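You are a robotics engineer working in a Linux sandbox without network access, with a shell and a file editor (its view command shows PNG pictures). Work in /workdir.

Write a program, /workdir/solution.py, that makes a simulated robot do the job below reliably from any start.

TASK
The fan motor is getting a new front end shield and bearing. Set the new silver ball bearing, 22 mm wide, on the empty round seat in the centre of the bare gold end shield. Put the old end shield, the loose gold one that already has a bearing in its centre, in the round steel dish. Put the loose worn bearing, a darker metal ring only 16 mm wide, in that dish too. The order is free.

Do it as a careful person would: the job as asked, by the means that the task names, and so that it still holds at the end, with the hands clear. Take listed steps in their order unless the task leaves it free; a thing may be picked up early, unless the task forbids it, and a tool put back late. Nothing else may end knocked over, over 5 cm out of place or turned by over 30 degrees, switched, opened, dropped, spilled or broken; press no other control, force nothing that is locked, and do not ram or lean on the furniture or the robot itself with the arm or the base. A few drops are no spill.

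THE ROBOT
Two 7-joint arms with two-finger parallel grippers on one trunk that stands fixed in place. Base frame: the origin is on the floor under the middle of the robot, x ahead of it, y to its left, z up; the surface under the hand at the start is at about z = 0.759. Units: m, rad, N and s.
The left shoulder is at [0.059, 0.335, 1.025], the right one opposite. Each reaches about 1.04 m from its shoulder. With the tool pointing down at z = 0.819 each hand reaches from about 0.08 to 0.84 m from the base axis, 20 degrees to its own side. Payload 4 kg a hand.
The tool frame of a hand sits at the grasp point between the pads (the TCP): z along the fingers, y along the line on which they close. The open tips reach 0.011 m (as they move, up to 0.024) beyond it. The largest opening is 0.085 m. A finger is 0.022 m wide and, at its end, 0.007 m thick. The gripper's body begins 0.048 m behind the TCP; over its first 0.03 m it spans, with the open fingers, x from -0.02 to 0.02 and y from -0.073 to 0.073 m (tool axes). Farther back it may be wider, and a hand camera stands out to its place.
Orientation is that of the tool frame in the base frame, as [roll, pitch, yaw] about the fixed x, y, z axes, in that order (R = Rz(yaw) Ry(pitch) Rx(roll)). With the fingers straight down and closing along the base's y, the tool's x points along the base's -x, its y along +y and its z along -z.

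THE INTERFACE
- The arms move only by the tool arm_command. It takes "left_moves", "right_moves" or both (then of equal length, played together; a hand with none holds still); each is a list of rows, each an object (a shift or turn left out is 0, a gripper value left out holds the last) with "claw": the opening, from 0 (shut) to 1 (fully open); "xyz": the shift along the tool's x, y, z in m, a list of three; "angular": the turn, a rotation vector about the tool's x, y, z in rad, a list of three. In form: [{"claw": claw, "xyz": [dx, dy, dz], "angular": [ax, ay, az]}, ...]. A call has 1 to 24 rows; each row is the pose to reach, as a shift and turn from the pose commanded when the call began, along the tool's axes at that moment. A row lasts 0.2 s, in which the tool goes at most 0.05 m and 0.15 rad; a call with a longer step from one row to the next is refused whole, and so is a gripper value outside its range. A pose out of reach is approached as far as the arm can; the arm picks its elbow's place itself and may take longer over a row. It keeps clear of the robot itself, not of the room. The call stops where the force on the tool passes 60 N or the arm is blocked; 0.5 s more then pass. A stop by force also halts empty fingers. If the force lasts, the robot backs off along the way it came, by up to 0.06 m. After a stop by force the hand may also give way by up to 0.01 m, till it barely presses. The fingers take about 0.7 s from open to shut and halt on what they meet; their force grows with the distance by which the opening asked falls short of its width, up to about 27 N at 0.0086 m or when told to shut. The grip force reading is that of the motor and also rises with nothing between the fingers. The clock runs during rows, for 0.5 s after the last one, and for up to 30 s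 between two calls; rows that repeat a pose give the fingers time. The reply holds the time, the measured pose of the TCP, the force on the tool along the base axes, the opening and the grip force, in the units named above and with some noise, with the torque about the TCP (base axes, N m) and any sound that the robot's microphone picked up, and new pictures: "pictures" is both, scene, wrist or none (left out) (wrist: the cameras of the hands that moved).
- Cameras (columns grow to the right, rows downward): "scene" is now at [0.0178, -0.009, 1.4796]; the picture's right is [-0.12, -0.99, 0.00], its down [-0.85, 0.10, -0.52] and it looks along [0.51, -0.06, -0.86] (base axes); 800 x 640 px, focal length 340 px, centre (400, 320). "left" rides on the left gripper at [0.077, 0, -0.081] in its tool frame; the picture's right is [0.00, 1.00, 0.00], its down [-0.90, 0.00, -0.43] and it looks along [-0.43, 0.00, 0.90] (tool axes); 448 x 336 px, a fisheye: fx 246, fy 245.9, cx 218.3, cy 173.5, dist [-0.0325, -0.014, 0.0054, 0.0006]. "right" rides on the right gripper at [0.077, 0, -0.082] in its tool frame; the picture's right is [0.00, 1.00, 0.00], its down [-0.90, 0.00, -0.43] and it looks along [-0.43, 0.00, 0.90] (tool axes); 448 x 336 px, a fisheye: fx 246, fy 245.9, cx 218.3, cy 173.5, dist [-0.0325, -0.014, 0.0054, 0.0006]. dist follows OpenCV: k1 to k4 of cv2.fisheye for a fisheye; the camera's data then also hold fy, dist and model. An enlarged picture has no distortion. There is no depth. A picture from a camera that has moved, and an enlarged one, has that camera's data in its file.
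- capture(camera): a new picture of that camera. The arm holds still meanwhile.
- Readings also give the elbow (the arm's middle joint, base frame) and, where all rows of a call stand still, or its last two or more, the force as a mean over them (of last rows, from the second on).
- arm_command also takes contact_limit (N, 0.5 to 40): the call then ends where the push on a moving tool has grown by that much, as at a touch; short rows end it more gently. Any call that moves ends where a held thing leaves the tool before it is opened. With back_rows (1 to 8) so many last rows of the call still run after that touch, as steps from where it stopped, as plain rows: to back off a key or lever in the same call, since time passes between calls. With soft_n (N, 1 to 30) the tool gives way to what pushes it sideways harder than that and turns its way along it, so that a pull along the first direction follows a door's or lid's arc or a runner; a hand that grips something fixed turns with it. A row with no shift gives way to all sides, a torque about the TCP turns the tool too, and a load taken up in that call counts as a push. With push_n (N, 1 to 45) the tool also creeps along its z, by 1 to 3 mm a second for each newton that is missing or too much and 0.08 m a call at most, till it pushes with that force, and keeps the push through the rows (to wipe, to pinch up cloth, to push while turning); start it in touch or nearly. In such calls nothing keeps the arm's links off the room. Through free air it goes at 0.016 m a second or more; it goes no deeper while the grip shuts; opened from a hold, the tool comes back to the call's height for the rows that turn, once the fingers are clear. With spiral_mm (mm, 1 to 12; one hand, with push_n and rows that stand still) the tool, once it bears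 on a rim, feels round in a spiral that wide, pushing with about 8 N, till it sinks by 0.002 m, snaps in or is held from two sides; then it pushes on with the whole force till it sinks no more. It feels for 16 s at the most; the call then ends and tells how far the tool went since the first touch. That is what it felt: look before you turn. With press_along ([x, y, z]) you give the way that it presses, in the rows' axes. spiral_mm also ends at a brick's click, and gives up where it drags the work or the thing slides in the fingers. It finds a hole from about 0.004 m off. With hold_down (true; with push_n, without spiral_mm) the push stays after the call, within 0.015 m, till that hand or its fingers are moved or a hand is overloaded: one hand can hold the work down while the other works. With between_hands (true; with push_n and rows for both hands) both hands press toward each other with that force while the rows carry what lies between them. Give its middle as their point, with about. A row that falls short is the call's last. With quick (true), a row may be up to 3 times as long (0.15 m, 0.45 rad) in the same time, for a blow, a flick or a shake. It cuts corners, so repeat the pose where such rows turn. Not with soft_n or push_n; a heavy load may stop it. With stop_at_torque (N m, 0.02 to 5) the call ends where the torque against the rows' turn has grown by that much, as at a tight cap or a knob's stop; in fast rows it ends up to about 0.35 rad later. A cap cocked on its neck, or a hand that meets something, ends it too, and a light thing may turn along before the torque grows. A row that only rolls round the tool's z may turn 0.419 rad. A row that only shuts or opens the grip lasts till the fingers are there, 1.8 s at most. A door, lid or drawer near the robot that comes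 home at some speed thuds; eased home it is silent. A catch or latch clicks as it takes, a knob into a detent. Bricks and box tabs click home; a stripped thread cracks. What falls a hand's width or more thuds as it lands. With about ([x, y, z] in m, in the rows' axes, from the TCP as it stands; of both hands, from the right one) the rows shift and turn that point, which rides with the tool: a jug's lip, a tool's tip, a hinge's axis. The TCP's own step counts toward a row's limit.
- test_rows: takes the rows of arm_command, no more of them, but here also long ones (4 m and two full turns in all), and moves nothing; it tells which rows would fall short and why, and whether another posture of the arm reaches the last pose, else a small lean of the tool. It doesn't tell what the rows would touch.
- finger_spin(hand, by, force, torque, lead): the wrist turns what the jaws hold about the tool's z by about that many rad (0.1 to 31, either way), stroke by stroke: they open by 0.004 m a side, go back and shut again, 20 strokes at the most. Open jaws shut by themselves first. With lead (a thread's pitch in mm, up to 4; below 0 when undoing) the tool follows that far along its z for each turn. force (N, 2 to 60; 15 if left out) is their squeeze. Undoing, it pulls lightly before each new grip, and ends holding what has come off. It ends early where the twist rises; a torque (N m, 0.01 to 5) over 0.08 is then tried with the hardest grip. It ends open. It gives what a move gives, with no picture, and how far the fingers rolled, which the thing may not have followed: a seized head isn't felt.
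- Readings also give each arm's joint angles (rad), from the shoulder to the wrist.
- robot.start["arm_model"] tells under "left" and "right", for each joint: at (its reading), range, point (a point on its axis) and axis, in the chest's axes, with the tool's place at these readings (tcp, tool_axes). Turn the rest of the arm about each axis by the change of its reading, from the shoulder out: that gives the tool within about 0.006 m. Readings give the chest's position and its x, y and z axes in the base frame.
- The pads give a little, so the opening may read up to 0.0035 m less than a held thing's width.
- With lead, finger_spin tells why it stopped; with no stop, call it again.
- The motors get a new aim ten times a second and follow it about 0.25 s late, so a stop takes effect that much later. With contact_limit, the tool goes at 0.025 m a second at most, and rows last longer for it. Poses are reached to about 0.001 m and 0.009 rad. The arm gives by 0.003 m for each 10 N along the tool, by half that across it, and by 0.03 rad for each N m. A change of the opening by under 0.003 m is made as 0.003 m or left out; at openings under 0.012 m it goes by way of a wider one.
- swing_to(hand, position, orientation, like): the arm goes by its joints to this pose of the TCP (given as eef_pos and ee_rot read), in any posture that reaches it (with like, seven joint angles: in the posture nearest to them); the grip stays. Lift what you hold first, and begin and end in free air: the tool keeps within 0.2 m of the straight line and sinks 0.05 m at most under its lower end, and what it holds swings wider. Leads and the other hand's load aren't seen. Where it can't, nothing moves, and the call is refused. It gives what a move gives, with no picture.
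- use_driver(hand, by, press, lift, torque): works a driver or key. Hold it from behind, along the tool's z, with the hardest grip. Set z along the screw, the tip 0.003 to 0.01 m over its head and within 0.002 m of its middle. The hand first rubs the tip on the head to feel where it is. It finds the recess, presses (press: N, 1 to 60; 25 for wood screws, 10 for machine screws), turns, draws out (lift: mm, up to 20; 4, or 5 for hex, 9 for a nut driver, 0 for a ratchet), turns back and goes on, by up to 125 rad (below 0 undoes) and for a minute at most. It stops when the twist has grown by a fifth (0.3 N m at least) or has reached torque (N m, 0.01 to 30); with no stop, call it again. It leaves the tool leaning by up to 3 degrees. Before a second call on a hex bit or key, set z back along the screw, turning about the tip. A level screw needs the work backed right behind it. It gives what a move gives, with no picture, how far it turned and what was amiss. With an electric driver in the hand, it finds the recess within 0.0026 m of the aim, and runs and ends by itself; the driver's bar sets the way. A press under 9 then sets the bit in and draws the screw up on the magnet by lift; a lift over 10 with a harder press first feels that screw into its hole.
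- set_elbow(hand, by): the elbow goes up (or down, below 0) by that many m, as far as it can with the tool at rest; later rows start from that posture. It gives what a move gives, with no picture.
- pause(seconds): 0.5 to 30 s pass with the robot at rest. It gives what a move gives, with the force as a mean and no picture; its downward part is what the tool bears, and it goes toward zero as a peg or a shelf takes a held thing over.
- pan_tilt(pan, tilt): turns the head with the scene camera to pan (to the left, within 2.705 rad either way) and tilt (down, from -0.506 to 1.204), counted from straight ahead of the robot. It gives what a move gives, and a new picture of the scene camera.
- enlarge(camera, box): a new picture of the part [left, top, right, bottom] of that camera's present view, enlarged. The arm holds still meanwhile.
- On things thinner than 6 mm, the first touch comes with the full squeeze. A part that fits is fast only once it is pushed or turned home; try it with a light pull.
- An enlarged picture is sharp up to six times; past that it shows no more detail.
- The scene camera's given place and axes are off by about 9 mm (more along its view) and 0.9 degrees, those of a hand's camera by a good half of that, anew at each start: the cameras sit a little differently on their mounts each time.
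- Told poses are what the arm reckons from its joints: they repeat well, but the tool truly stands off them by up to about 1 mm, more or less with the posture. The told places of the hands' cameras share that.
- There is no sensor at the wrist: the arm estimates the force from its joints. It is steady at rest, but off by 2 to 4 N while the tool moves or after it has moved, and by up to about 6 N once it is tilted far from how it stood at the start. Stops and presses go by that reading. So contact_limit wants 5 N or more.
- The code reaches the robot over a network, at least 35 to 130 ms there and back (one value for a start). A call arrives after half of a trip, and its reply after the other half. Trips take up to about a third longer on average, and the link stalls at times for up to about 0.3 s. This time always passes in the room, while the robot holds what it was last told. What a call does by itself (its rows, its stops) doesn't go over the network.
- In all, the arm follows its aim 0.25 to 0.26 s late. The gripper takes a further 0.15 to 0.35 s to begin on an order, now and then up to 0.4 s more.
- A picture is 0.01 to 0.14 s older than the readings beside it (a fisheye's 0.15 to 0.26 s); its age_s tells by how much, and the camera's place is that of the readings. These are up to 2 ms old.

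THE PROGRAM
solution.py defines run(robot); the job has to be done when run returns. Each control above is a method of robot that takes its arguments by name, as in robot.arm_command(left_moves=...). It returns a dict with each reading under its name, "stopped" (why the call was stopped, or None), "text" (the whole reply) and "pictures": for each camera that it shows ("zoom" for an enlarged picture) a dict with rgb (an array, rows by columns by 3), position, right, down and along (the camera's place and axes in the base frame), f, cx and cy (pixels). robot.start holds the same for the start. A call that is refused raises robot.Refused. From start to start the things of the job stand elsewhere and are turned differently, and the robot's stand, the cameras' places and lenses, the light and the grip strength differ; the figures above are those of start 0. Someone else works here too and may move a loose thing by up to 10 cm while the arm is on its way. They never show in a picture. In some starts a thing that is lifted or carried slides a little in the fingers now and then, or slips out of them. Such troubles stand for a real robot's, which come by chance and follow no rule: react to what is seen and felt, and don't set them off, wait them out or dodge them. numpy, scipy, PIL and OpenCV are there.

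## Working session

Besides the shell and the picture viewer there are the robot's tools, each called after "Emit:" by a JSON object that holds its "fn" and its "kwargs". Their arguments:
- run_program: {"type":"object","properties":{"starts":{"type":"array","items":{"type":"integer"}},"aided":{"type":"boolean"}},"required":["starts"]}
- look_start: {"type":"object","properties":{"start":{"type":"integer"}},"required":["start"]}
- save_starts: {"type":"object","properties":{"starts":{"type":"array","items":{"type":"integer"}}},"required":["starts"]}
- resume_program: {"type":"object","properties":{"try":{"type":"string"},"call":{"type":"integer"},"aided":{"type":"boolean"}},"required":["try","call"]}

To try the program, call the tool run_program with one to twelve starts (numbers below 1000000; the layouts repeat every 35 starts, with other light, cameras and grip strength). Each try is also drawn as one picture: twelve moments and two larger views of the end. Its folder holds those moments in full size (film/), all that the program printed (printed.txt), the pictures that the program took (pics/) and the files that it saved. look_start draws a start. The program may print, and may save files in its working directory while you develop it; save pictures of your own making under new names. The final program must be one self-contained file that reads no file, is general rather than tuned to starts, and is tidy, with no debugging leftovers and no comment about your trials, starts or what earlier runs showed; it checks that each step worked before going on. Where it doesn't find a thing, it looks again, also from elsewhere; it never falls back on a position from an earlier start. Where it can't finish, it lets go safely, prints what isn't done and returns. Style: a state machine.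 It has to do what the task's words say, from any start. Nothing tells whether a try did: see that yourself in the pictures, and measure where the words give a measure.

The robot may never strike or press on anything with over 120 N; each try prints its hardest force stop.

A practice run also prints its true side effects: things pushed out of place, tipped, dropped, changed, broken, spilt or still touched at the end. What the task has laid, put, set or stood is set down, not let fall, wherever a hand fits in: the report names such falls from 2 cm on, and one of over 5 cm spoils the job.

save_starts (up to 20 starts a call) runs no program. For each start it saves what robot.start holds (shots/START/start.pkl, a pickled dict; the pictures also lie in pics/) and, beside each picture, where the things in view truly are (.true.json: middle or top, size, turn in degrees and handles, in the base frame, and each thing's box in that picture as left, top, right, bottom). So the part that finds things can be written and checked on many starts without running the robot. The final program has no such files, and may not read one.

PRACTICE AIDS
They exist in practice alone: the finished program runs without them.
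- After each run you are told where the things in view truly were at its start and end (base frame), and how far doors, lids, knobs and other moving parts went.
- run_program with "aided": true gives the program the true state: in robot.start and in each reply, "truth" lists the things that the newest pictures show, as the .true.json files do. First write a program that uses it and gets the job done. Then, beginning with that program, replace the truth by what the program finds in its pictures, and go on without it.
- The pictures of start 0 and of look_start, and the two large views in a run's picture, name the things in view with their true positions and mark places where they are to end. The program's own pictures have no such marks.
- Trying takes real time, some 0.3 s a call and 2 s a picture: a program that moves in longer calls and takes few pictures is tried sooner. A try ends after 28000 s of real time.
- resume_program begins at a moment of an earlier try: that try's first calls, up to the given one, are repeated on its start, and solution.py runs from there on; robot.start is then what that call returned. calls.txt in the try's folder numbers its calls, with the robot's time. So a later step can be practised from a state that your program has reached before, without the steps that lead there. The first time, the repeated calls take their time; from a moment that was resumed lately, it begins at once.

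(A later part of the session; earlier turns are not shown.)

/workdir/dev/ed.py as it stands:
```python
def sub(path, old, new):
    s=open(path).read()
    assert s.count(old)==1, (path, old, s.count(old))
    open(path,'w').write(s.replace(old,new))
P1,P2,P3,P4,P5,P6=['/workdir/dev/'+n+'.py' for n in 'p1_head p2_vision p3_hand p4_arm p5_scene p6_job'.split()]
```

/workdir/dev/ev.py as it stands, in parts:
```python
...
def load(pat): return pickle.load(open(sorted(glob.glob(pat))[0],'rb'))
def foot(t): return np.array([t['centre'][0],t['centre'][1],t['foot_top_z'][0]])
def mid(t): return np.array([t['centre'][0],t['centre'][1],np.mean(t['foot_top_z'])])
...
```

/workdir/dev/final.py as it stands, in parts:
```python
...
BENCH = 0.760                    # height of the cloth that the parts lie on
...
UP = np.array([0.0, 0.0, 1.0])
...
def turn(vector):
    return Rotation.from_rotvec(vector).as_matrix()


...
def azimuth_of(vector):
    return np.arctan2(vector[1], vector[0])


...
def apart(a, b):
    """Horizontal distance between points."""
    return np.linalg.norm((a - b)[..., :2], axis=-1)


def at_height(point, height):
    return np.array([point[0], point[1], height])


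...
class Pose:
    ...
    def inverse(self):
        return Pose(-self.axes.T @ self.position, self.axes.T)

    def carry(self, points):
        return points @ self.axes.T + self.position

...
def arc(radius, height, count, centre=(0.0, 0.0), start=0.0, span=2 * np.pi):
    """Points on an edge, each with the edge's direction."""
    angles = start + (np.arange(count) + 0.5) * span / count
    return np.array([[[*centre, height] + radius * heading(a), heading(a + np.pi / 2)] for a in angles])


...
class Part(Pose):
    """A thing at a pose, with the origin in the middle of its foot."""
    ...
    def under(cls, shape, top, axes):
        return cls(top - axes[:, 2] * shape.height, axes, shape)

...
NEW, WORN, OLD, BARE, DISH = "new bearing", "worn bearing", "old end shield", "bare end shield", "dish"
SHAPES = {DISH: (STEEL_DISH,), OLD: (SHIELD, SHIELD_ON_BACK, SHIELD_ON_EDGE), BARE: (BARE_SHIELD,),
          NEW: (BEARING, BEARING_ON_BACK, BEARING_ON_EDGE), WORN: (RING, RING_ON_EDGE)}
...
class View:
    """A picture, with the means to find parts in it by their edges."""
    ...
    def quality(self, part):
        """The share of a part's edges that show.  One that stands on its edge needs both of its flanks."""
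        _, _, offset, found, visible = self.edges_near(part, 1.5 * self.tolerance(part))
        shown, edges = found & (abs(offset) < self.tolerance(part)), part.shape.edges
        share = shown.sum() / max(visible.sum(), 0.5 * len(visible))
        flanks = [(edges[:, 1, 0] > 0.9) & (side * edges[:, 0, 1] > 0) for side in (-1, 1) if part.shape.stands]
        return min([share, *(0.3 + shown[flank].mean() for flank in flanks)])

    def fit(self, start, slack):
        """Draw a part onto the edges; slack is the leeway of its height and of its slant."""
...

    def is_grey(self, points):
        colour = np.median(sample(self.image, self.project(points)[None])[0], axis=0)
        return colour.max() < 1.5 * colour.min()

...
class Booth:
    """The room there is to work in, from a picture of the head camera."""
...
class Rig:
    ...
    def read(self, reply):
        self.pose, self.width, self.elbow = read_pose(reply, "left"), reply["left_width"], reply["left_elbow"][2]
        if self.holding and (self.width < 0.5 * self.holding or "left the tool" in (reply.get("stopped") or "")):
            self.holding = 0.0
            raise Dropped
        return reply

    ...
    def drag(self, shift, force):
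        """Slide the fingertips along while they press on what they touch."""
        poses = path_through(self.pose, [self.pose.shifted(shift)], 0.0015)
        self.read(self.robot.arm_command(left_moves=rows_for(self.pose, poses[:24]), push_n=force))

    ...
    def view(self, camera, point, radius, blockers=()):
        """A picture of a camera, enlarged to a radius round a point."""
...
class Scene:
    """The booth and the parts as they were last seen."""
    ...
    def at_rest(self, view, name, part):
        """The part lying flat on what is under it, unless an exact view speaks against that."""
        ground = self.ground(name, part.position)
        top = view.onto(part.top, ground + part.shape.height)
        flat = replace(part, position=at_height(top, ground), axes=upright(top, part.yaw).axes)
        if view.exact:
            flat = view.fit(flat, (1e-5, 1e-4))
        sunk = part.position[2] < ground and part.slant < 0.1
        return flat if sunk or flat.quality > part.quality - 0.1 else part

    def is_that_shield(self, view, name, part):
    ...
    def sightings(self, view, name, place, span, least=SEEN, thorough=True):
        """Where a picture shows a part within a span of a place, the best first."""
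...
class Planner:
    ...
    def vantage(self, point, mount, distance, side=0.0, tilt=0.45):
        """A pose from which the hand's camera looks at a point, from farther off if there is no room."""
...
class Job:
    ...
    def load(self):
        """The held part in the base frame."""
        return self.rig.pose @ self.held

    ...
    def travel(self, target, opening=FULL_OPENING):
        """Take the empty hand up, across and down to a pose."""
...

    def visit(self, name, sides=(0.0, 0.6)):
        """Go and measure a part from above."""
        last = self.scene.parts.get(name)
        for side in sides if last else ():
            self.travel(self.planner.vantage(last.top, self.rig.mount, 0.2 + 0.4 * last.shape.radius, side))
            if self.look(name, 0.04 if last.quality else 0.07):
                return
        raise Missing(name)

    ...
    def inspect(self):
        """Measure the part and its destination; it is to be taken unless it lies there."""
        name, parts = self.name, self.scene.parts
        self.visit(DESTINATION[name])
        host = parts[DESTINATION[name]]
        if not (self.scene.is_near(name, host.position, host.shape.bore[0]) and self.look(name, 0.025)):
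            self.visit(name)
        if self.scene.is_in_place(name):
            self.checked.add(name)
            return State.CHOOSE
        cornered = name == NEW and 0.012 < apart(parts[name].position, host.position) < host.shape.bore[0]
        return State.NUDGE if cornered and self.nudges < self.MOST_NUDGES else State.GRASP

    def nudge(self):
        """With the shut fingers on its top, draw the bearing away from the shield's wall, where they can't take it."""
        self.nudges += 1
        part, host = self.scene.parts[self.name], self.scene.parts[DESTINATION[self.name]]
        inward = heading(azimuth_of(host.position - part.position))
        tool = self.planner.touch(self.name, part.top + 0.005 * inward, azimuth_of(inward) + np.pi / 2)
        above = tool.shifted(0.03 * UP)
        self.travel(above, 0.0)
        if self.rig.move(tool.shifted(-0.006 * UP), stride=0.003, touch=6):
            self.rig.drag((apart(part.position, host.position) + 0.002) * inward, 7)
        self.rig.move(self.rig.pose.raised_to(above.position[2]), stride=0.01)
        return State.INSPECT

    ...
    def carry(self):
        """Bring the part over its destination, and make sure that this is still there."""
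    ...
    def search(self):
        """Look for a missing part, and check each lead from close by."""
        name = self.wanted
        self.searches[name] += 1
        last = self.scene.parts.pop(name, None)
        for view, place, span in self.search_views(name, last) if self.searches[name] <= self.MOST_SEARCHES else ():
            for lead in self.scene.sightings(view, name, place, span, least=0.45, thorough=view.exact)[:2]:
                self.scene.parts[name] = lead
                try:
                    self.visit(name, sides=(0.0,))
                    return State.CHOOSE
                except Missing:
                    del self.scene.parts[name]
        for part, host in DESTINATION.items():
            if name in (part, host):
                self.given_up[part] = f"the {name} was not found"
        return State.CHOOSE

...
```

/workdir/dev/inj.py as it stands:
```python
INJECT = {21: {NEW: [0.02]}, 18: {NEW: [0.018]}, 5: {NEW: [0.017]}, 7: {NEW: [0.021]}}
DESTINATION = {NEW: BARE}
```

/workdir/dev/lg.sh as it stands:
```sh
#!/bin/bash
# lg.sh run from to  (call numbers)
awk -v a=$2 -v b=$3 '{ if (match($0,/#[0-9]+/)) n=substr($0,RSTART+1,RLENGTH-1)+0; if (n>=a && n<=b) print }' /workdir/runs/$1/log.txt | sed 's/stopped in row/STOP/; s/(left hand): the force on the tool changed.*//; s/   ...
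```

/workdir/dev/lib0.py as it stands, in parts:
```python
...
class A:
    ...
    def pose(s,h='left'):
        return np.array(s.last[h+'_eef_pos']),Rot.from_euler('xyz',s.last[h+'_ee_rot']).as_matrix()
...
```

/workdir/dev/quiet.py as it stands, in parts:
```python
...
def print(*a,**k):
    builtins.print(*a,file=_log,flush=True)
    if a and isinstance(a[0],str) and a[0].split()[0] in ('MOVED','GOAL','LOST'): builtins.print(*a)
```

Emit:
{"fn": "run_program", "kwargs": {"starts": [21,18,5,7], "aided": true}}

```text
start 21: the program ran to its end; ended at 460 s after 183 calls; force stops 0; side effects: none; picture: runs/026_start21/film.png
truly, at the start (base frame, m): worn bearing middle [0.777, 0.192, 0.763], turned -90.0 degrees; steel parts dish middle [0.665, -0.12, 0.781], turned -90.0 degrees; front end shield middle [0.79, 0.101, 0.772], turned -38.0 degrees; dish top [0.665, -0.12, 0.774], turned -90.0 degrees; new ball bearing middle [0.629, 0.166, 0.763], turned -11.0 degrees; bearing seat top [0.637, 0.09, 0.767], turned 104.0 degrees; bare end shield middle [0.637, 0.09, 0.772], turned 104.0 degrees; steel-bushed yoke clamp middle [0.782, -0.254, 0.763], turned -40.0 degrees; plain yoke clamp middle [0.718, -0.021, 0.763], turned 22.0 degrees; cross-head screwdriver middle [0.855, -0.172, 0.771], turned 43.0 degrees; meter switch middle [0.666, -0.51, 0.782], turned to 0.0 degrees (shut 0.0, open 90.0)
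truly, at the end (base frame, m): steel parts dish middle [0.665, -0.12, 0.781], turned -90.0 degrees; front end shield middle [0.79, 0.101, 0.772], turned -38.0 degrees; dish top [0.665, -0.12, 0.774], turned -90.0 degrees; new ball bearing middle [0.633, 0.094, 0.771], turned 60.0 degrees; bearing seat top [0.634, 0.093, 0.767], turned 105.0 degrees
truly, parts that move: meter switch turns from 0 (shut) to 90 (open) degrees: 0 at the start, 0 to 0 on the way, 0 at the end; left front guard clip turns from 0 (shut) to 90 (open) degrees: 90 at the start, 90 to 90 on the way, 90 at the end; right front guard clip turns from 0 (shut) to 90 (open) degrees: 90 at the start, 90 to 90 on the way, 90 at the end; rotor shaft turns from 0 (shut) to 360 (open) degrees: 0 at the start, 0 to 0 on the way, 0 at the end
Not done: the new bearing isn't seen in its place in the bare end shield: the new bearing was not found.
cal:Non gra:new [inj 0.020] Dropped(carry#35) nud:new gra:new Missing(inspect#77) sea:new t460

start 18: the program ran to its end; ended at 401 s after 198 calls; force stops 0; side effects: none; picture: runs/026_start18/film.png
truly, at the start (base frame, m): steel parts dish middle [0.715, -0.17, 0.781], turned -90.0 degrees; front end shield middle [0.84, 0.051, 0.772], turned -38.0 degrees; dish top [0.715, -0.17, 0.774], turned -90.0 degrees; new ball bearing middle [0.729, 0.144, 0.763], turned 23.0 degrees; bearing seat top [0.695, 0.03, 0.767], turned -90.0 degrees
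truly, at the end (base frame, m): steel parts dish middle [0.715, -0.17, 0.781], turned -90.0 degrees; front end shield middle [0.84, 0.051, 0.772], turned -38.0 degrees; dish top [0.715, -0.17, 0.774], turned -90.0 degrees; new ball bearing middle [0.697, 0.027, 0.771], turned -87.0 degrees; bearing seat top [0.697, 0.027, 0.767], turned -89.0 degrees
truly, parts that move: right front guard clip turns from 0 (shut) to 90 (open) degrees: 90 at the start, 90 to 90 on the way, 90 at the end; rotor shaft turns from 0 (shut) to 360 (open) degrees: 0 at the start, 0 to 0 on the way, 0 at the end
cal:Non gra:new [inj 0.018] Dropped(carry#35) nud:new gra:new Missing(inspect#77) sea:new gra:newE gra:newE lay:new gra:newE lay:new gra:newB lay:new gra:newE lay:new gra:new t401 seat off 0.2

start 5: the program ran to its end; ended at 500 s after 207 calls; force stops 0; side effects: none; picture: runs/026_start5/film.png
truly, at the start (base frame, m): steel parts dish middle [0.665, -0.12, 0.781], turned -90.0 degrees; front end shield middle [0.79, 0.101, 0.772], turned -38.0 degrees; dish top [0.665, -0.12, 0.774], turned -90.0 degrees; new ball bearing middle [0.616, 0.199, 0.763], turned -144.0 degrees; bearing seat top [0.645, 0.08, 0.767], turned -90.0 degrees; bare end shield middle [0.645, 0.08, 0.772], turned -90.0 degrees; plain yoke clamp middle [0.718, -0.021, 0.763], turned 22.0 degrees
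truly, at the end (base frame, m): steel parts dish middle [0.665, -0.12, 0.781], turned -90.0 degrees; front end shield middle [0.79, 0.101, 0.772], turned -38.0 degrees; dish top [0.665, -0.12, 0.774], turned -90.0 degrees; new ball bearing middle [0.643, 0.086, 0.77], turned 56.0 degrees; bearing seat top [0.644, 0.085, 0.767], turned -75.0 degrees
truly, parts that move: left front guard clip turns from 0 (shut) to 90 (open) degrees: 90 at the start, 90 to 90 on the way, 90 at the end; right front guard clip turns from 0 (shut) to 90 (open) degrees: 90 at the start, 90 to 90 on the way, 90 at the end; rotor shaft turns from 0 (shut) to 360 (open) degrees: 0 at the start, 0 to 0 on the way, 0 at the end; meter switch turns from 0 (shut) to 90 (open) degrees: 0 at the start, 0 to 0 on the way, 0 at the end
Not done: the new bearing isn't seen in its place in the bare end shield: the new bearing was not found.
cal:Non gra:new [inj 0.017] Dropped(carry#38) nud:new gra:new gra:new Missing(inspect#98) sea:new t500

start 7: the program ran to its end; ended at 159 s after 75 calls; force stops 0; side effects: none; picture: runs/026_start7/film.png
truly, at the start (base frame, m): worn bearing middle [0.712, 0.208, 0.763], turned -171.0 degrees; steel parts dish middle [0.615, -0.12, 0.781], turned -90.0 degrees; front end shield middle [0.74, 0.101, 0.772], turned -38.0 degrees; dish top [0.615, -0.12, 0.774], turned -90.0 degrees; new ball bearing middle [0.562, 0.184, 0.763], turned -12.0 degrees; bearing seat top [0.572, 0.084, 0.767], turned 30.0 degrees; bare end shield middle [0.572, 0.084, 0.772], turned 30.0 degrees; left front guard clip middle [0.748, 0.292, 0.838], turned to 90.0 degrees (shut 0.0, open 90.0); motor cover middle [0.814, 0.236, 0.865], turned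 -3.0 degrees; plain yoke clamp middle [0.668, -0.021, 0.763], turned 22.0 degrees; motor cowl middle [0.85, 0.206, 0.815], turned -95.0 degrees; right front guard clip middle [0.854, 0.122, 0.815], turned to 90.0 degrees (shut 0.0, open 90.0)
truly, at the end (base frame, m): worn bearing middle [0.712, 0.208, 0.763], turned -171.0 degrees; steel parts dish middle [0.615, -0.12, 0.781], turned -90.0 degrees; front end shield middle [0.74, 0.101, 0.772], turned -38.0 degrees; dish top [0.615, -0.12, 0.774], turned -90.0 degrees; new ball bearing middle [0.572, 0.086, 0.771], turned 80.0 degrees; bearing seat top [0.572, 0.086, 0.767], turned 32.0 degrees; meter switch middle [0.616, -0.51, 0.782], turned to 0.0 degrees (shut 0.0, open 90.0); left front guard clip middle [0.748, 0.292, 0.838], turned to 90.0 degrees (shut 0.0, open 90.0)
truly, parts that move: left front guard clip turns from 0 (shut) to 90 (open) degrees: 90 at the start, 90 to 90 on the way, 90 at the end; right front guard clip turns from 0 (shut) to 90 (open) degrees: 90 at the start, 90 to 90 on the way, 90 at the end; meter switch turns from 0 (shut) to 90 (open) degrees: 0 at the start, 0 to 0 on the way, 0 at the end; rotor shaft turns from 0 (shut) to 360 (open) degrees: 0 at the start, 0 to 0 on the way, 0 at the end
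cal:Non gra:new [inj 0.021] Dropped(carry#35) nud:new gra:new t159 seat off 0.1
```

```bash
cd /workdir && for s in 21 18 5 7; do dev/lg.sh 026_start$s 36 82 | grep "see new\|NUDGE\|GRASP\|see bare" | cut -c1-112 | head -12; echo; done
```

```text
 see bare end shield [0.6372 0.0899 0.76 ] q0.95 sl0 err [ 0.2 -0.1 0. ] tilt 0
 see new bearing [0.6345 0.1097 0.7663] q0.94 sl16 err [ 0.4 -0.3 0.7] tilt 16
== NUDGE new bearing t94 #41
 see bare end shield [0.6366 0.0926 0.76 ] q0.93 sl0 err [0.6 0.6 0. ] tilt 0
 see new bearing [0.6364 0.0923 0.7715] q0.72 sl41 err [ 0.2 -4.5 0.6] tilt 44
== GRASP new bearing t113 #50
 see bare end shield [0.6366 0.0935 0.76 ] q0.72 sl0 err [-0.4 0.5 0. ] tilt 0
 see bare end shield [0.6348 0.0932 0.76 ] q0.94 sl0 err [0.8 0.2 0. ] tilt 0
 see new bearing
 see new bearing
 see new bearing
 see new bearing [0.6523 0.1216 0.7801] q0.57B sl65 err [21.3 30.1 10.1] tilt 67 [0.6358 0.1029 0.7682] q0.53E s

 see bare end shield [0.6956 0.0293 0.76 ] q0.96 sl0 err [ 0.6 -0.7 0. ] tilt 0
 see new bearing [0.6982 0.0488 0.7663] q0.96 sl15 err [ 0.4 -0.3 0.2] tilt 16
== NUDGE new bearing t97 #41
 see bare end shield [0.6958 0.0315 0.76 ] q1.00 sl0 err [ 0.8 -0.5 0. ] tilt 0
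 see new bearing [0.6955 0.0322 0.7712] q0.83 sl36 err [-0.1 -4.8 0.5] tilt 39
== GRASP new bearing t117 #51
 see bare end shield [0.6955 0.0306 0.76 ] q0.79 sl0 err [ 0.5 -1.4 0. ] tilt 0
 see bare end shield [0.6961 0.0306 0.76 ] q0.98 sl0 err [ 0.1 -0.4 0. ] tilt 0
 see new bearing
 see new bearing
 see new bearing
 see new bearing

 see bare end shield [0.6454 0.0802 0.76 ] q0.99 sl0 err [0.4 0.2 0. ] tilt 0
 see new bearing [0.6443 0.099 0.7662] q0.91 sl17 err [0.3 0. 0. ] tilt 17
== NUDGE new bearing t98 #44
 see bare end shield [0.6448 0.0816 0.76 ] q0.97 sl0 err [ 0.8 -0.4 0. ] tilt 0
 see new bearing [0.6445 0.0803 0.7706] q0.78 sl39 err [ 0.4 -4.5 -0.2] tilt 44
== GRASP new bearing t117 #53
 see bare end shield [0.6442 0.0854 0.76 ] q0.98 sl0 err [0.2 0.4 0. ] tilt 0
 see new bearing
 see new bearing [0.6437 0.0787 0.769 ] q0.74 sl46 err [-0.1 -4.7 0.9] tilt 48
== GRASP new bearing t146 #69
 see bare end shield [0.644 0.0853 0.76 ] q0.91 sl0 err [0. 0.3 0. ] tilt 0

 see bare end shield [0.5716 0.0843 0.76 ] q0.87 sl0 err [-0.4 0.3 0. ] tilt 0
 see new bearing [0.5686 0.1043 0.7655] q0.95 sl16 err [-0.5 0.2 -0.1] tilt 16
== NUDGE new bearing t98 #41
 see bare end shield [0.5712 0.0862 0.76 ] q0.84 sl0 err [ 0.2 0.2 -0. ] tilt 0
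 see new bearing [0.5712 0.0865 0.7685] q0.90 sl19 err [ 0. -1.4 -0.2] tilt 24
== GRASP new bearing t117 #50
 see bare end shield [0.5714 0.087 0.76 ] q0.74 sl0 err [-0.6 1. -0. ] tilt 0
 see bare end shield [0.5716 0.0864 0.76 ] q0.93 sl0 err [-0.4 0.4 -0. ] tilt 0
 see new bearing [0.5715 0.0864 0.7672] q1.00 sl0 err [-0.5 0.4 0.2] tilt 0
```

```bash
cd /workdir && cat dev/e21.py; dev/lg.sh 026_start21 38 80 | grep "view\|see new\|#4[0-9]" | cut -c1-120; ls runs/026_start5/*.pkl | sed -n 10,24p | xargs -n1 basename | tr '\n' ' '
```

```text
exec(open('/workdir/dev/ev.py').read())
run=sys.argv[1]
fs=sorted(glob.glob('runs/%s/v*.pkl'%run))
ims=[load(f)['pic']['rgb'] for f in fs if int(f[-7:-4]) in map(int,sys.argv[2:])]
grid(ims,min(3,len(ims)),520)
== NUDGE new bearing t94 #41
 #42 t99.6 arm 11 [0.6358 0.1063 0.8282] rot [0. 0.14] w 0.0 f [ 1. -0. 1.] q6 1.11 el [0.39 0.24 1.27] 
 #43 t102.9 arm 13 6 [0.6354 0.106 0.7988] rot [-0. 0.13] w 0.0 f [ 1. -0. 0.] q6 1.04 el [0.39 0.24 1.26] STOP 13 
 #44 t106.5 arm 15 [0.6377 0.0844 0.7917] rot [-0.01 0.13] w 0.0 f [ 2. -1. 1.] q6 1.06 el [0.4 0.22 1.25] 
 #45 t107.8 arm 4 [0.6374 0.0848 0.8267] rot [-0.01 0.13] w 0.0 f [ 1. -1. -1.] q6 1.13 el [0.39 0.23 1.27] 
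== INSPECT new bearing t108 #45
 #46 t110.6 arm 11 [0.6057 0.1027 0.8943] rot [-0.45 -0.4 ] w 0.0847 f [ 1. -1. 2.] q6 0.42 el [0.28 0.29 1.38] 
 view v048 left [0.637 0.09 0.784] 0.085
 view v050 left [0.634 0.112 0.773] 0.036
 see new bearing [0.6364 0.0923 0.7715] q0.72 sl41 err [ 0.2 -4.5 0.6] tilt 44
 view v059 left [0.637 0.093 0.784] 0.065
 view v061 left [0.636 0.093 0.803] 0.023
 view v069 left [0.637 0.093 0.784] 0.085
 view v071 left [0.638 0.093 0.775] 0.036
 see new bearing
 view v074 left [0.638 0.093 0.775] 0.051
 see new bearing
 view v077 left [0.638 0.093 0.775] 0.051
 see new bearing
 view v080 left [0.688 0.143 0.76 ] 0.101
 see new bearing [0.6523 0.1216 0.7801] q0.57B sl65 err [21.3 30.1 10.1] tilt 67 [0.6358 0.1029 0.7682] q0.53E sl0 err [
v042.pkl v044.pkl v051.pkl v053.pkl v064.pkl v066.pkl v069.pkl v077.pkl v079.pkl v090.pkl v092.pkl v095.pkl v098.pkl v101.pkl v104.pkl 
```

```bash
cd /workdir && python3 dev/e21.py 026_start21 41 50 71 74 && cp pics/m.png pics/m1.png && python3 dev/e21.py 026_start5 53 66 92 95
```

```text
(no output)
```

View /workdir/pics/m1.png

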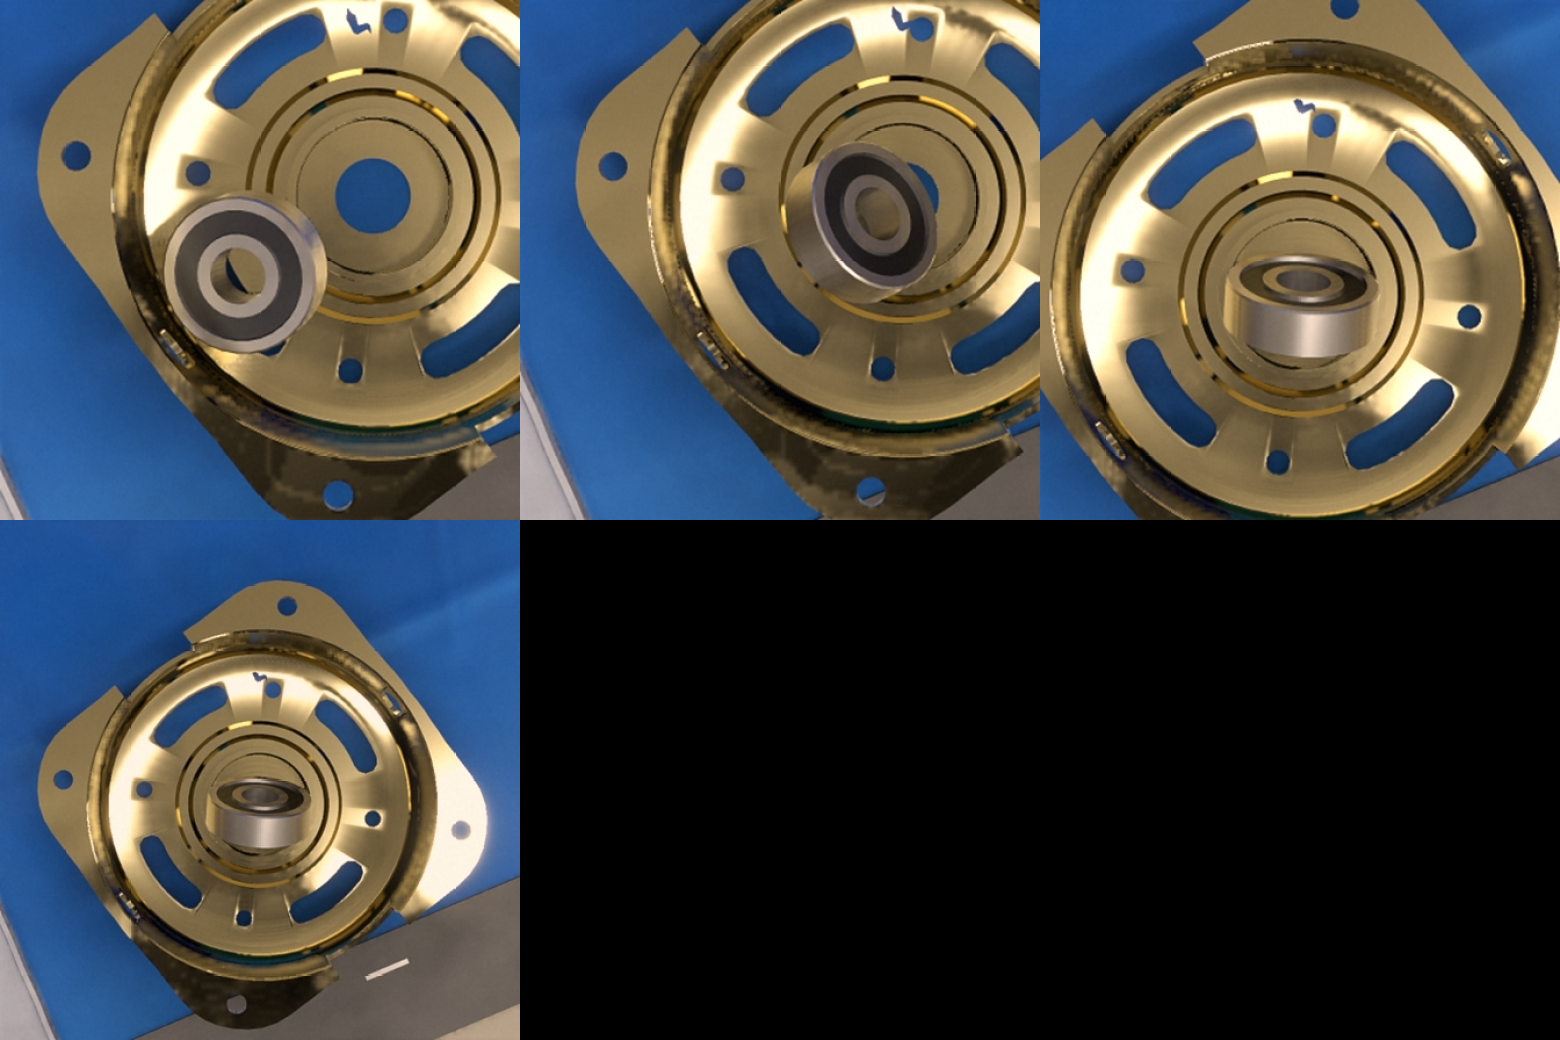

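```bash
cd /workdir && cat dev/ev.py && cp dev/final.py dev/before.py && python3 - <<'EOF'
exec(open('dev/ed.py').read())
sub(P6,'''self.rig.drag((apart(part.position, host.position) + 0.002) * inward, 7)''','''self.rig.drag((apart(part.position, host.position) - 0.006) * inward, 5)''')
sub(P6,'''cornered = name == NEW and 0.012 <''','''cornered = name == NEW and 0.016 <''')
sub(P2,'''    def is_grey(self, points):''','''    def unmirrored(self, part):
        """A round face looks the same leaning either way from the line of sight; the rim of its foot tells which."""
        def foot(pose):
            near = azimuth_of(pose.inverse().carry(self.camera.position))
            rim = arc(pose.shape.girth[0], 0.0005, 30, start=near - 0.9, span=1.8)
            return self.quality(replace(pose, shape=replace(pose.shape, edges=rim)))

        sight = self.camera.position - part.top
        twin = Part.under(part.shape, part.top, turn(np.pi * sight / np.linalg.norm(sight)) @ part.axes)
        return max(part, self.fit(twin, (0.01, 0.1)), key=lambda pose: pose.quality + 0.4 * foot(pose))

    def is_grey(self, points):''')
sub(P5,'''        return flat if sunk or flat.quality > part.quality - 0.1 else part
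''','''        if sunk or flat.quality > part.quality - 0.1:
            return flat
        return view.unmirrored(part) if part.slant > 0.1 and not part.shape.period else part
''')
sub(P6,'''    def visit(self, name, sides=(0.0, 0.6)):
        """Go and measure a part from above."""
        last = self.scene.parts.get(name)
        for side in sides if last else ():
            self.travel(self.planner.vantage(last.top, self.rig.mount, 0.2 + 0.4 * last.shape.radius, side))
''','''    def visit(self, name, views=4):
        """Go and measure a part from above or, if it doesn't show there, aslant."""
        last = self.scene.parts.get(name)
        for side, tilt in ((0.0, 0.45), (0.7, 0.15), (-0.7, 0.15), (0.0, 0.75))[:views if last else 0]:
            self.travel(self.planner.vantage(last.top, self.rig.mount, 0.2 + 0.4 * last.shape.radius, side, tilt))
''')
sub(P6,'''self.visit(name, sides=(0.0,))''','''self.visit(name, views=1)''')
EOF
dev/build.sh dev dev/inj.py
cat > dev/e27.py <<'EOF'
import sys,re,glob,pickle,time,numpy as np
exec(open(sys.argv[1]).read())
TN={NEW:'new ball bearing',WORN:'worn bearing'}
res=[]
for lg in sorted(glob.glob('runs/0[12]*/log.txt')):
    if int(lg[5:8])<18: continue
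    L=open(lg).read().splitlines(); last=None
    for a,b in zip(L,L[1:]):
        m=re.match(r'\s+view (v\d+) left \[.*\] (\S+)',a)
        if not m or not b.strip().startswith('see new'): continue
        d=pickle.load(open(lg[:-7]+m.group(1)+'.pkl','rb')); t=d['truth'].get(TN[NEW])
        if not t or not d['exact'] or NEW not in d['handled']: continue
        tilt=t.get('tilt') or 0
        c=np.array([*t['centre'][:2],np.mean(t['foot_top_z'])])
        if not 8<min(tilt,180-tilt)<80 or apart(c,d['point'])>0.025 or float(m.group(2))>0.06: continue
        if last is not None and np.linalg.norm(c-last)<0.002: continue
        last=c
        v=View(d['pic'],Pose(np.zeros(3)),exact=True); v.camera=Pose(*d['camera']); v.clear=d['clear'].astype(np.float32)
        s=Scene(); s.handled=d['handled']; s.booth=Booth.__new__(Booth); s.booth.back=d['back']; s.booth.left,s.booth.right=d['lr']
        s.parts={k:Part(p,ax,SHAPES[k][i],q) for k,(p,ax,i,q) in d['parts'].items() if k!=NEW}
        r=s.sightings(v,NEW,at_height(d['point'],BENCH),0.025)
        e=np.linalg.norm(r[0].carry(UP*r[0].shape.height/2)-c)*1000 if r else -1
        print(lg[5:-8],m.group(1),'tilt',tilt,*(('sl %.0f q%.2f e%.1f'%(np.degrees(r[0].slant),r[0].quality,e),SHAPES[NEW].index(r[0].shape)) if r else ('none',)),flush=True)
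EOF
(python3 dev/e27.py dev/before.py > /tmp/a.txt &  python3 dev/e27.py dev/final.py > /tmp/b.txt; wait); paste /tmp/a.txt <(cut -d' ' -f5- /tmp/b.txt)
```

```text
import pickle,glob,time,sys,re
exec(open('/workdir/dev/final.py').read())
TN={NEW:'new ball bearing',WORN:'worn bearing',OLD:'front end shield',BARE:'bare end shield',DISH:'steel parts dish'}
def load(pat): return pickle.load(open(sorted(glob.glob(pat))[0],'rb'))
def foot(t): return np.array([t['centre'][0],t['centre'][1],t['foot_top_z'][0]])
def mid(t): return np.array([t['centre'][0],t['centre'][1],np.mean(t['foot_top_z'])])
def err(p,t): return np.round(1000*(p.carry(UP*p.shape.height/2)-mid(t)),1)
def tag(s): return 'E' if s.stands else 'B' if s.righted else ''
I=Pose(np.zeros(3))
s=pickle.load(open('/workdir/shots/0/start.pkl','rb'))
MOUNT=read_pose(s,'left').inverse()@camera_pose(s['pictures']['left'])
BOOTH0=View(s['pictures']['scene'],I)
def vload(f,handled=None,exact=None):
    d=load(f); v=View(d['pic'],I); v.camera=Pose(*d['camera']); v.clear=d['clear'].astype(np.float32)
    v.exact=d.get('exact',v.camera.position[2]<1.3) if exact is None else exact
    sc=Scene(); sc.parts={k:Part(p[0],p[1],SHAPES[k][p[2] if len(p)>2 else 0],p[3] if len(p)>3 else 1.0) for k,p in d['parts'].items()}
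    sc.handled=set(d.get('handled',()) if handled is None else handled)
    sc.booth=Booth(BOOTH0,d.get('back',0.86)); sc.booth.left,sc.booth.right=d.get('lr',(0.42,-0.45))
    return v,sc,d
def draw(v,p,im=None):
    if im is None:
        im=v.picture['rgb'].copy(); im[v.clear<0.5]=im[v.clear<0.5]//2+np.uint8([0,50,0])
    if p is None: return im
    tol=max(0.9,0.5*p.shape.grain*v.scale(p.position))
    uv,n,o,f,vis=v.edges_near(p,1.5*tol)
    for q,g in zip(uv,f&(abs(o)<tol)): cv2.circle(im,(int(round(q[0])),int(round(q[1]))),1,(0,255,0) if g else (255,0,0),-1)
    return im
def grid(ims,cols,size=400):
    ims=[cv2.resize(cv2.copyMakeBorder(i,0,max(i.shape[:2])-i.shape[0],0,max(i.shape[:2])-i.shape[1],0),(size,size),interpolation=cv2.INTER_AREA) for i in ims]
    while len(ims)%cols: ims.append(ims[0]*0)
    cv2.imwrite('/workdir/pics/m.png',np.vstack([np.hstack(ims[i:i+cols]) for i in range(0,len(ims),cols)])[:,:,::-1])
def show(p,name,t=None): return '%s q%.2f%s sl%.0f %s'%(np.round(p.position,4),p.quality,tag(p.shape),np.degrees(p.slant),'' if t is None else 'err %s tilt %s'%(err(p,t),t['tilt']))
def plan(r): return 'NONE' if r is None else 'cost %.1f w %.3f open %.3f %s tilt %.0f az %.0f'%(r.cost,r.width,r.opening,np.round(r.tool.position,4),np.degrees(tilt_of(r.tool)),np.degrees(r.tool.yaw))
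def mantle(v,p):
    if not p.shape.stands: return ''
    h,r=p.shape.box[:2]
    pts=np.array([[x*h,y*r,r+r*np.sqrt(1-y*y)] for x in (-0.5,0,0.3) for y in np.linspace(-0.7,0.7,15)])
    return np.median(sample(v.image,v.project(p.carry(pts))[None])[0],0).round()
1473 dev/final.py
018_start3 v106 tilt 16 sl 16 q0.99 e1.5 0	sl 16 q0.99 e1.5 0
018_start3 v118 tilt 140 none	none
019_start3 v106 tilt 16 sl 16 q0.94 e1.5 0	sl 16 q0.94 e1.5 0
019_start3 v118 tilt 16 sl 0 q0.83 e3.0 0	sl 0 q0.83 e3.0 0
020_start15 v041 tilt 16 sl 17 q0.90 e1.1 0	sl 17 q0.90 e1.1 0
020_start15 v050 tilt 16 sl 16 q0.92 e0.4 0	sl 16 q0.92 e0.4 0
020_start15 v059 tilt 16 sl 16 q0.91 e0.8 0	sl 16 q0.91 e0.8 0
020_start15 v068 tilt 16 sl 16 q0.90 e0.8 0	sl 16 q0.90 e0.8 0
020_start15 v077 tilt 16 sl 15 q0.91 e0.9 1	sl 15 q0.91 e0.9 1
020_start15 v086 tilt 16 sl 15 q0.89 e1.1 1	sl 15 q0.89 e1.1 1
020_start15 v104 tilt 16 sl 16 q0.92 e0.8 0	sl 16 q0.92 e0.8 0
020_start3 v041 tilt 16 sl 16 q0.94 e1.0 0	sl 16 q0.94 e1.0 0
020_start3 v050 tilt 16 sl 7 q0.82 e4.3 0	sl 23 q0.88 e1.1 0
020_start3 v068 tilt 16 sl 7 q0.81 e4.0 0	sl 23 q0.86 e1.1 0
020_start3 v086 tilt 16 sl 6 q0.80 e3.9 0	sl 22 q0.84 e0.8 0
020_start3 v104 tilt 16 sl 7 q0.81 e3.4 0	sl 23 q0.87 e0.8 0
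020_start4 v042 tilt 19 sl 19 q0.87 e0.8 0	sl 19 q0.87 e0.8 0
021_start10 v044 tilt 163 sl 17 q0.75 e1.8 1	sl 17 q0.80 e1.9 1
021_start10 v057 tilt 164 sl 15 q0.79 e2.0 1	sl 15 q0.79 e2.0 1
021_start10 v068 tilt 164 sl 16 q0.73 e2.1 1	sl 16 q0.74 e2.1 1
021_start15 v041 tilt 17 sl 17 q0.89 e0.5 0	sl 17 q0.89 e0.5 0
021_start15 v052 tilt 15 sl 8 q0.88 e3.6 0	sl 25 q0.88 e2.0 0
021_start21 v042 tilt 18 sl 18 q0.91 e0.7 0	sl 18 q0.91 e0.7 0
021_start21 v092 tilt 16 sl 15 q0.92 e0.9 0	sl 15 q0.92 e0.9 0
021_start3 v043 tilt 16 sl 16 q0.94 e1.5 0	sl 16 q0.94 e1.5 0
022_start23 v043 tilt 154 sl 26 q0.82 e0.9 1	sl 26 q0.82 e0.9 1
022_start25 v041 tilt 164 sl 16 q0.79 e0.9 1	sl 16 q0.79 e0.9 1
022_start25 v052 tilt 164 sl 15 q0.80 e1.5 1	sl 15 q0.80 e1.5 1
025_start15 v041 tilt 15 sl 15 q0.90 e0.5 0	sl 15 q0.90 e0.5 0
025_start18 v044 tilt 18 sl 18 q0.89 e0.5 0	sl 18 q0.89 e0.5 0
025_start18 v053 tilt 24 sl 24 q0.82 e0.9 0	sl 24 q0.83 e1.5 1
025_start18 v062 tilt 21 sl 21 q0.86 e1.2 0	sl 21 q0.86 e1.2 0
025_start21 v041 tilt 16 sl 16 q0.93 e0.2 0	sl 16 q0.93 e0.2 0
025_start21 v050 tilt 24 sl 23 q0.82 e0.4 0	sl 23 q0.82 e0.4 0
025_start21 v059 tilt 19 sl 19 q0.95 e0.8 0	sl 19 q0.95 e0.8 0
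025_start3 v041 tilt 17 sl 17 q0.94 e1.3 0	sl 17 q0.94 e1.3 0
025_start5 v041 tilt 16 sl 16 q0.95 e0.5 0	sl 16 q0.95 e0.5 0
025_start5 v050 tilt 24 sl 24 q0.84 e0.3 0	sl 24 q0.84 e0.3 0
025_start9 v041 tilt 15 sl 7 q0.83 e3.7 0	sl 22 q0.89 e2.4 0
026_start18 v041 tilt 16 sl 15 q0.96 e0.5 0	sl 15 q0.96 e0.5 0
026_start18 v051 tilt 39 sl 36 q0.83 e4.8 0	sl 39 q0.96 e1.1 0
026_start21 v041 tilt 16 sl 16 q0.94 e0.9 0	sl 16 q0.94 e0.9 0
026_start21 v050 tilt 44 sl 44 q0.91 e0.3 0	sl 44 q0.90 e0.4 0
026_start21 v071 tilt 67 none	none
026_start5 v044 tilt 17 sl 17 q0.91 e0.3 0	sl 17 q0.91 e0.3 0
026_start5 v053 tilt 44 sl 44 q0.88 e0.5 0	sl 44 q0.88 e0.7 0
026_start5 v066 tilt 48 sl 44 q0.77 e4.8 0	sl 44 q0.79 e4.8 0
026_start7 v041 tilt 16 sl 16 q0.95 e0.5 0	sl 16 q0.95 e0.5 0
026_start7 v050 tilt 24 sl 19 q0.90 e1.4 0	sl 24 q0.97 e1.2 0
```

```bash
cd /workdir && ls dev && wc -l solution.py dev/final.py && cat dev/build.sh && cat dev/inj.py
```

```text
before.py
build.sh
crop.py
e1.py
e10.py
e11.py
e12.py
e13.py
e14.py
e15.py
e16.py
e17.py
e18.py
e19.py
e2.py
e20.py
e21.py
e22.py
e23.py
e24.py
e25.py
e26.py
e27.py
e3.py
e4.py
e5.py
e6.py
e7.py
e8.py
e9.py
ed.py
ev.py
final.py
g1.py
g2.py
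geo.py
inj.py
keys.py
lg.sh
lib0.py
m1.py
m2.py
mont.py
mounts.pkl
old_aided_solution.py
p1_head.py
p2_vision.py
p3_hand.py
p4_arm.py
p5_scene.py
p6_job.py
quiet.py
summ.py
t1.py
t2.py
t3.py
tr.py
trace.py
v0.py
v1
v2
v3
v4
  1567 solution.py
  1473 dev/final.py
  3040 total
#!/bin/bash
# build.sh [final]
cd /workdir; cat dev/p1_head.py dev/p2_vision.py dev/p3_hand.py dev/p4_arm.py dev/p5_scene.py dev/p6_job.py > dev/final.py
if [ "$1" = final ]; then cp dev/final.py solution.py; else cat dev/final.py dev/trace.py dev/keys.py $2 > solution.py; fi
python3 -c "import ast;ast.parse(open('solution.py').read())"; wc -l dev/final.py
INJECT = {21: {NEW: [0.02]}, 18: {NEW: [0.018]}, 5: {NEW: [0.017]}, 7: {NEW: [0.021]}}
DESTINATION = {NEW: BARE}
```

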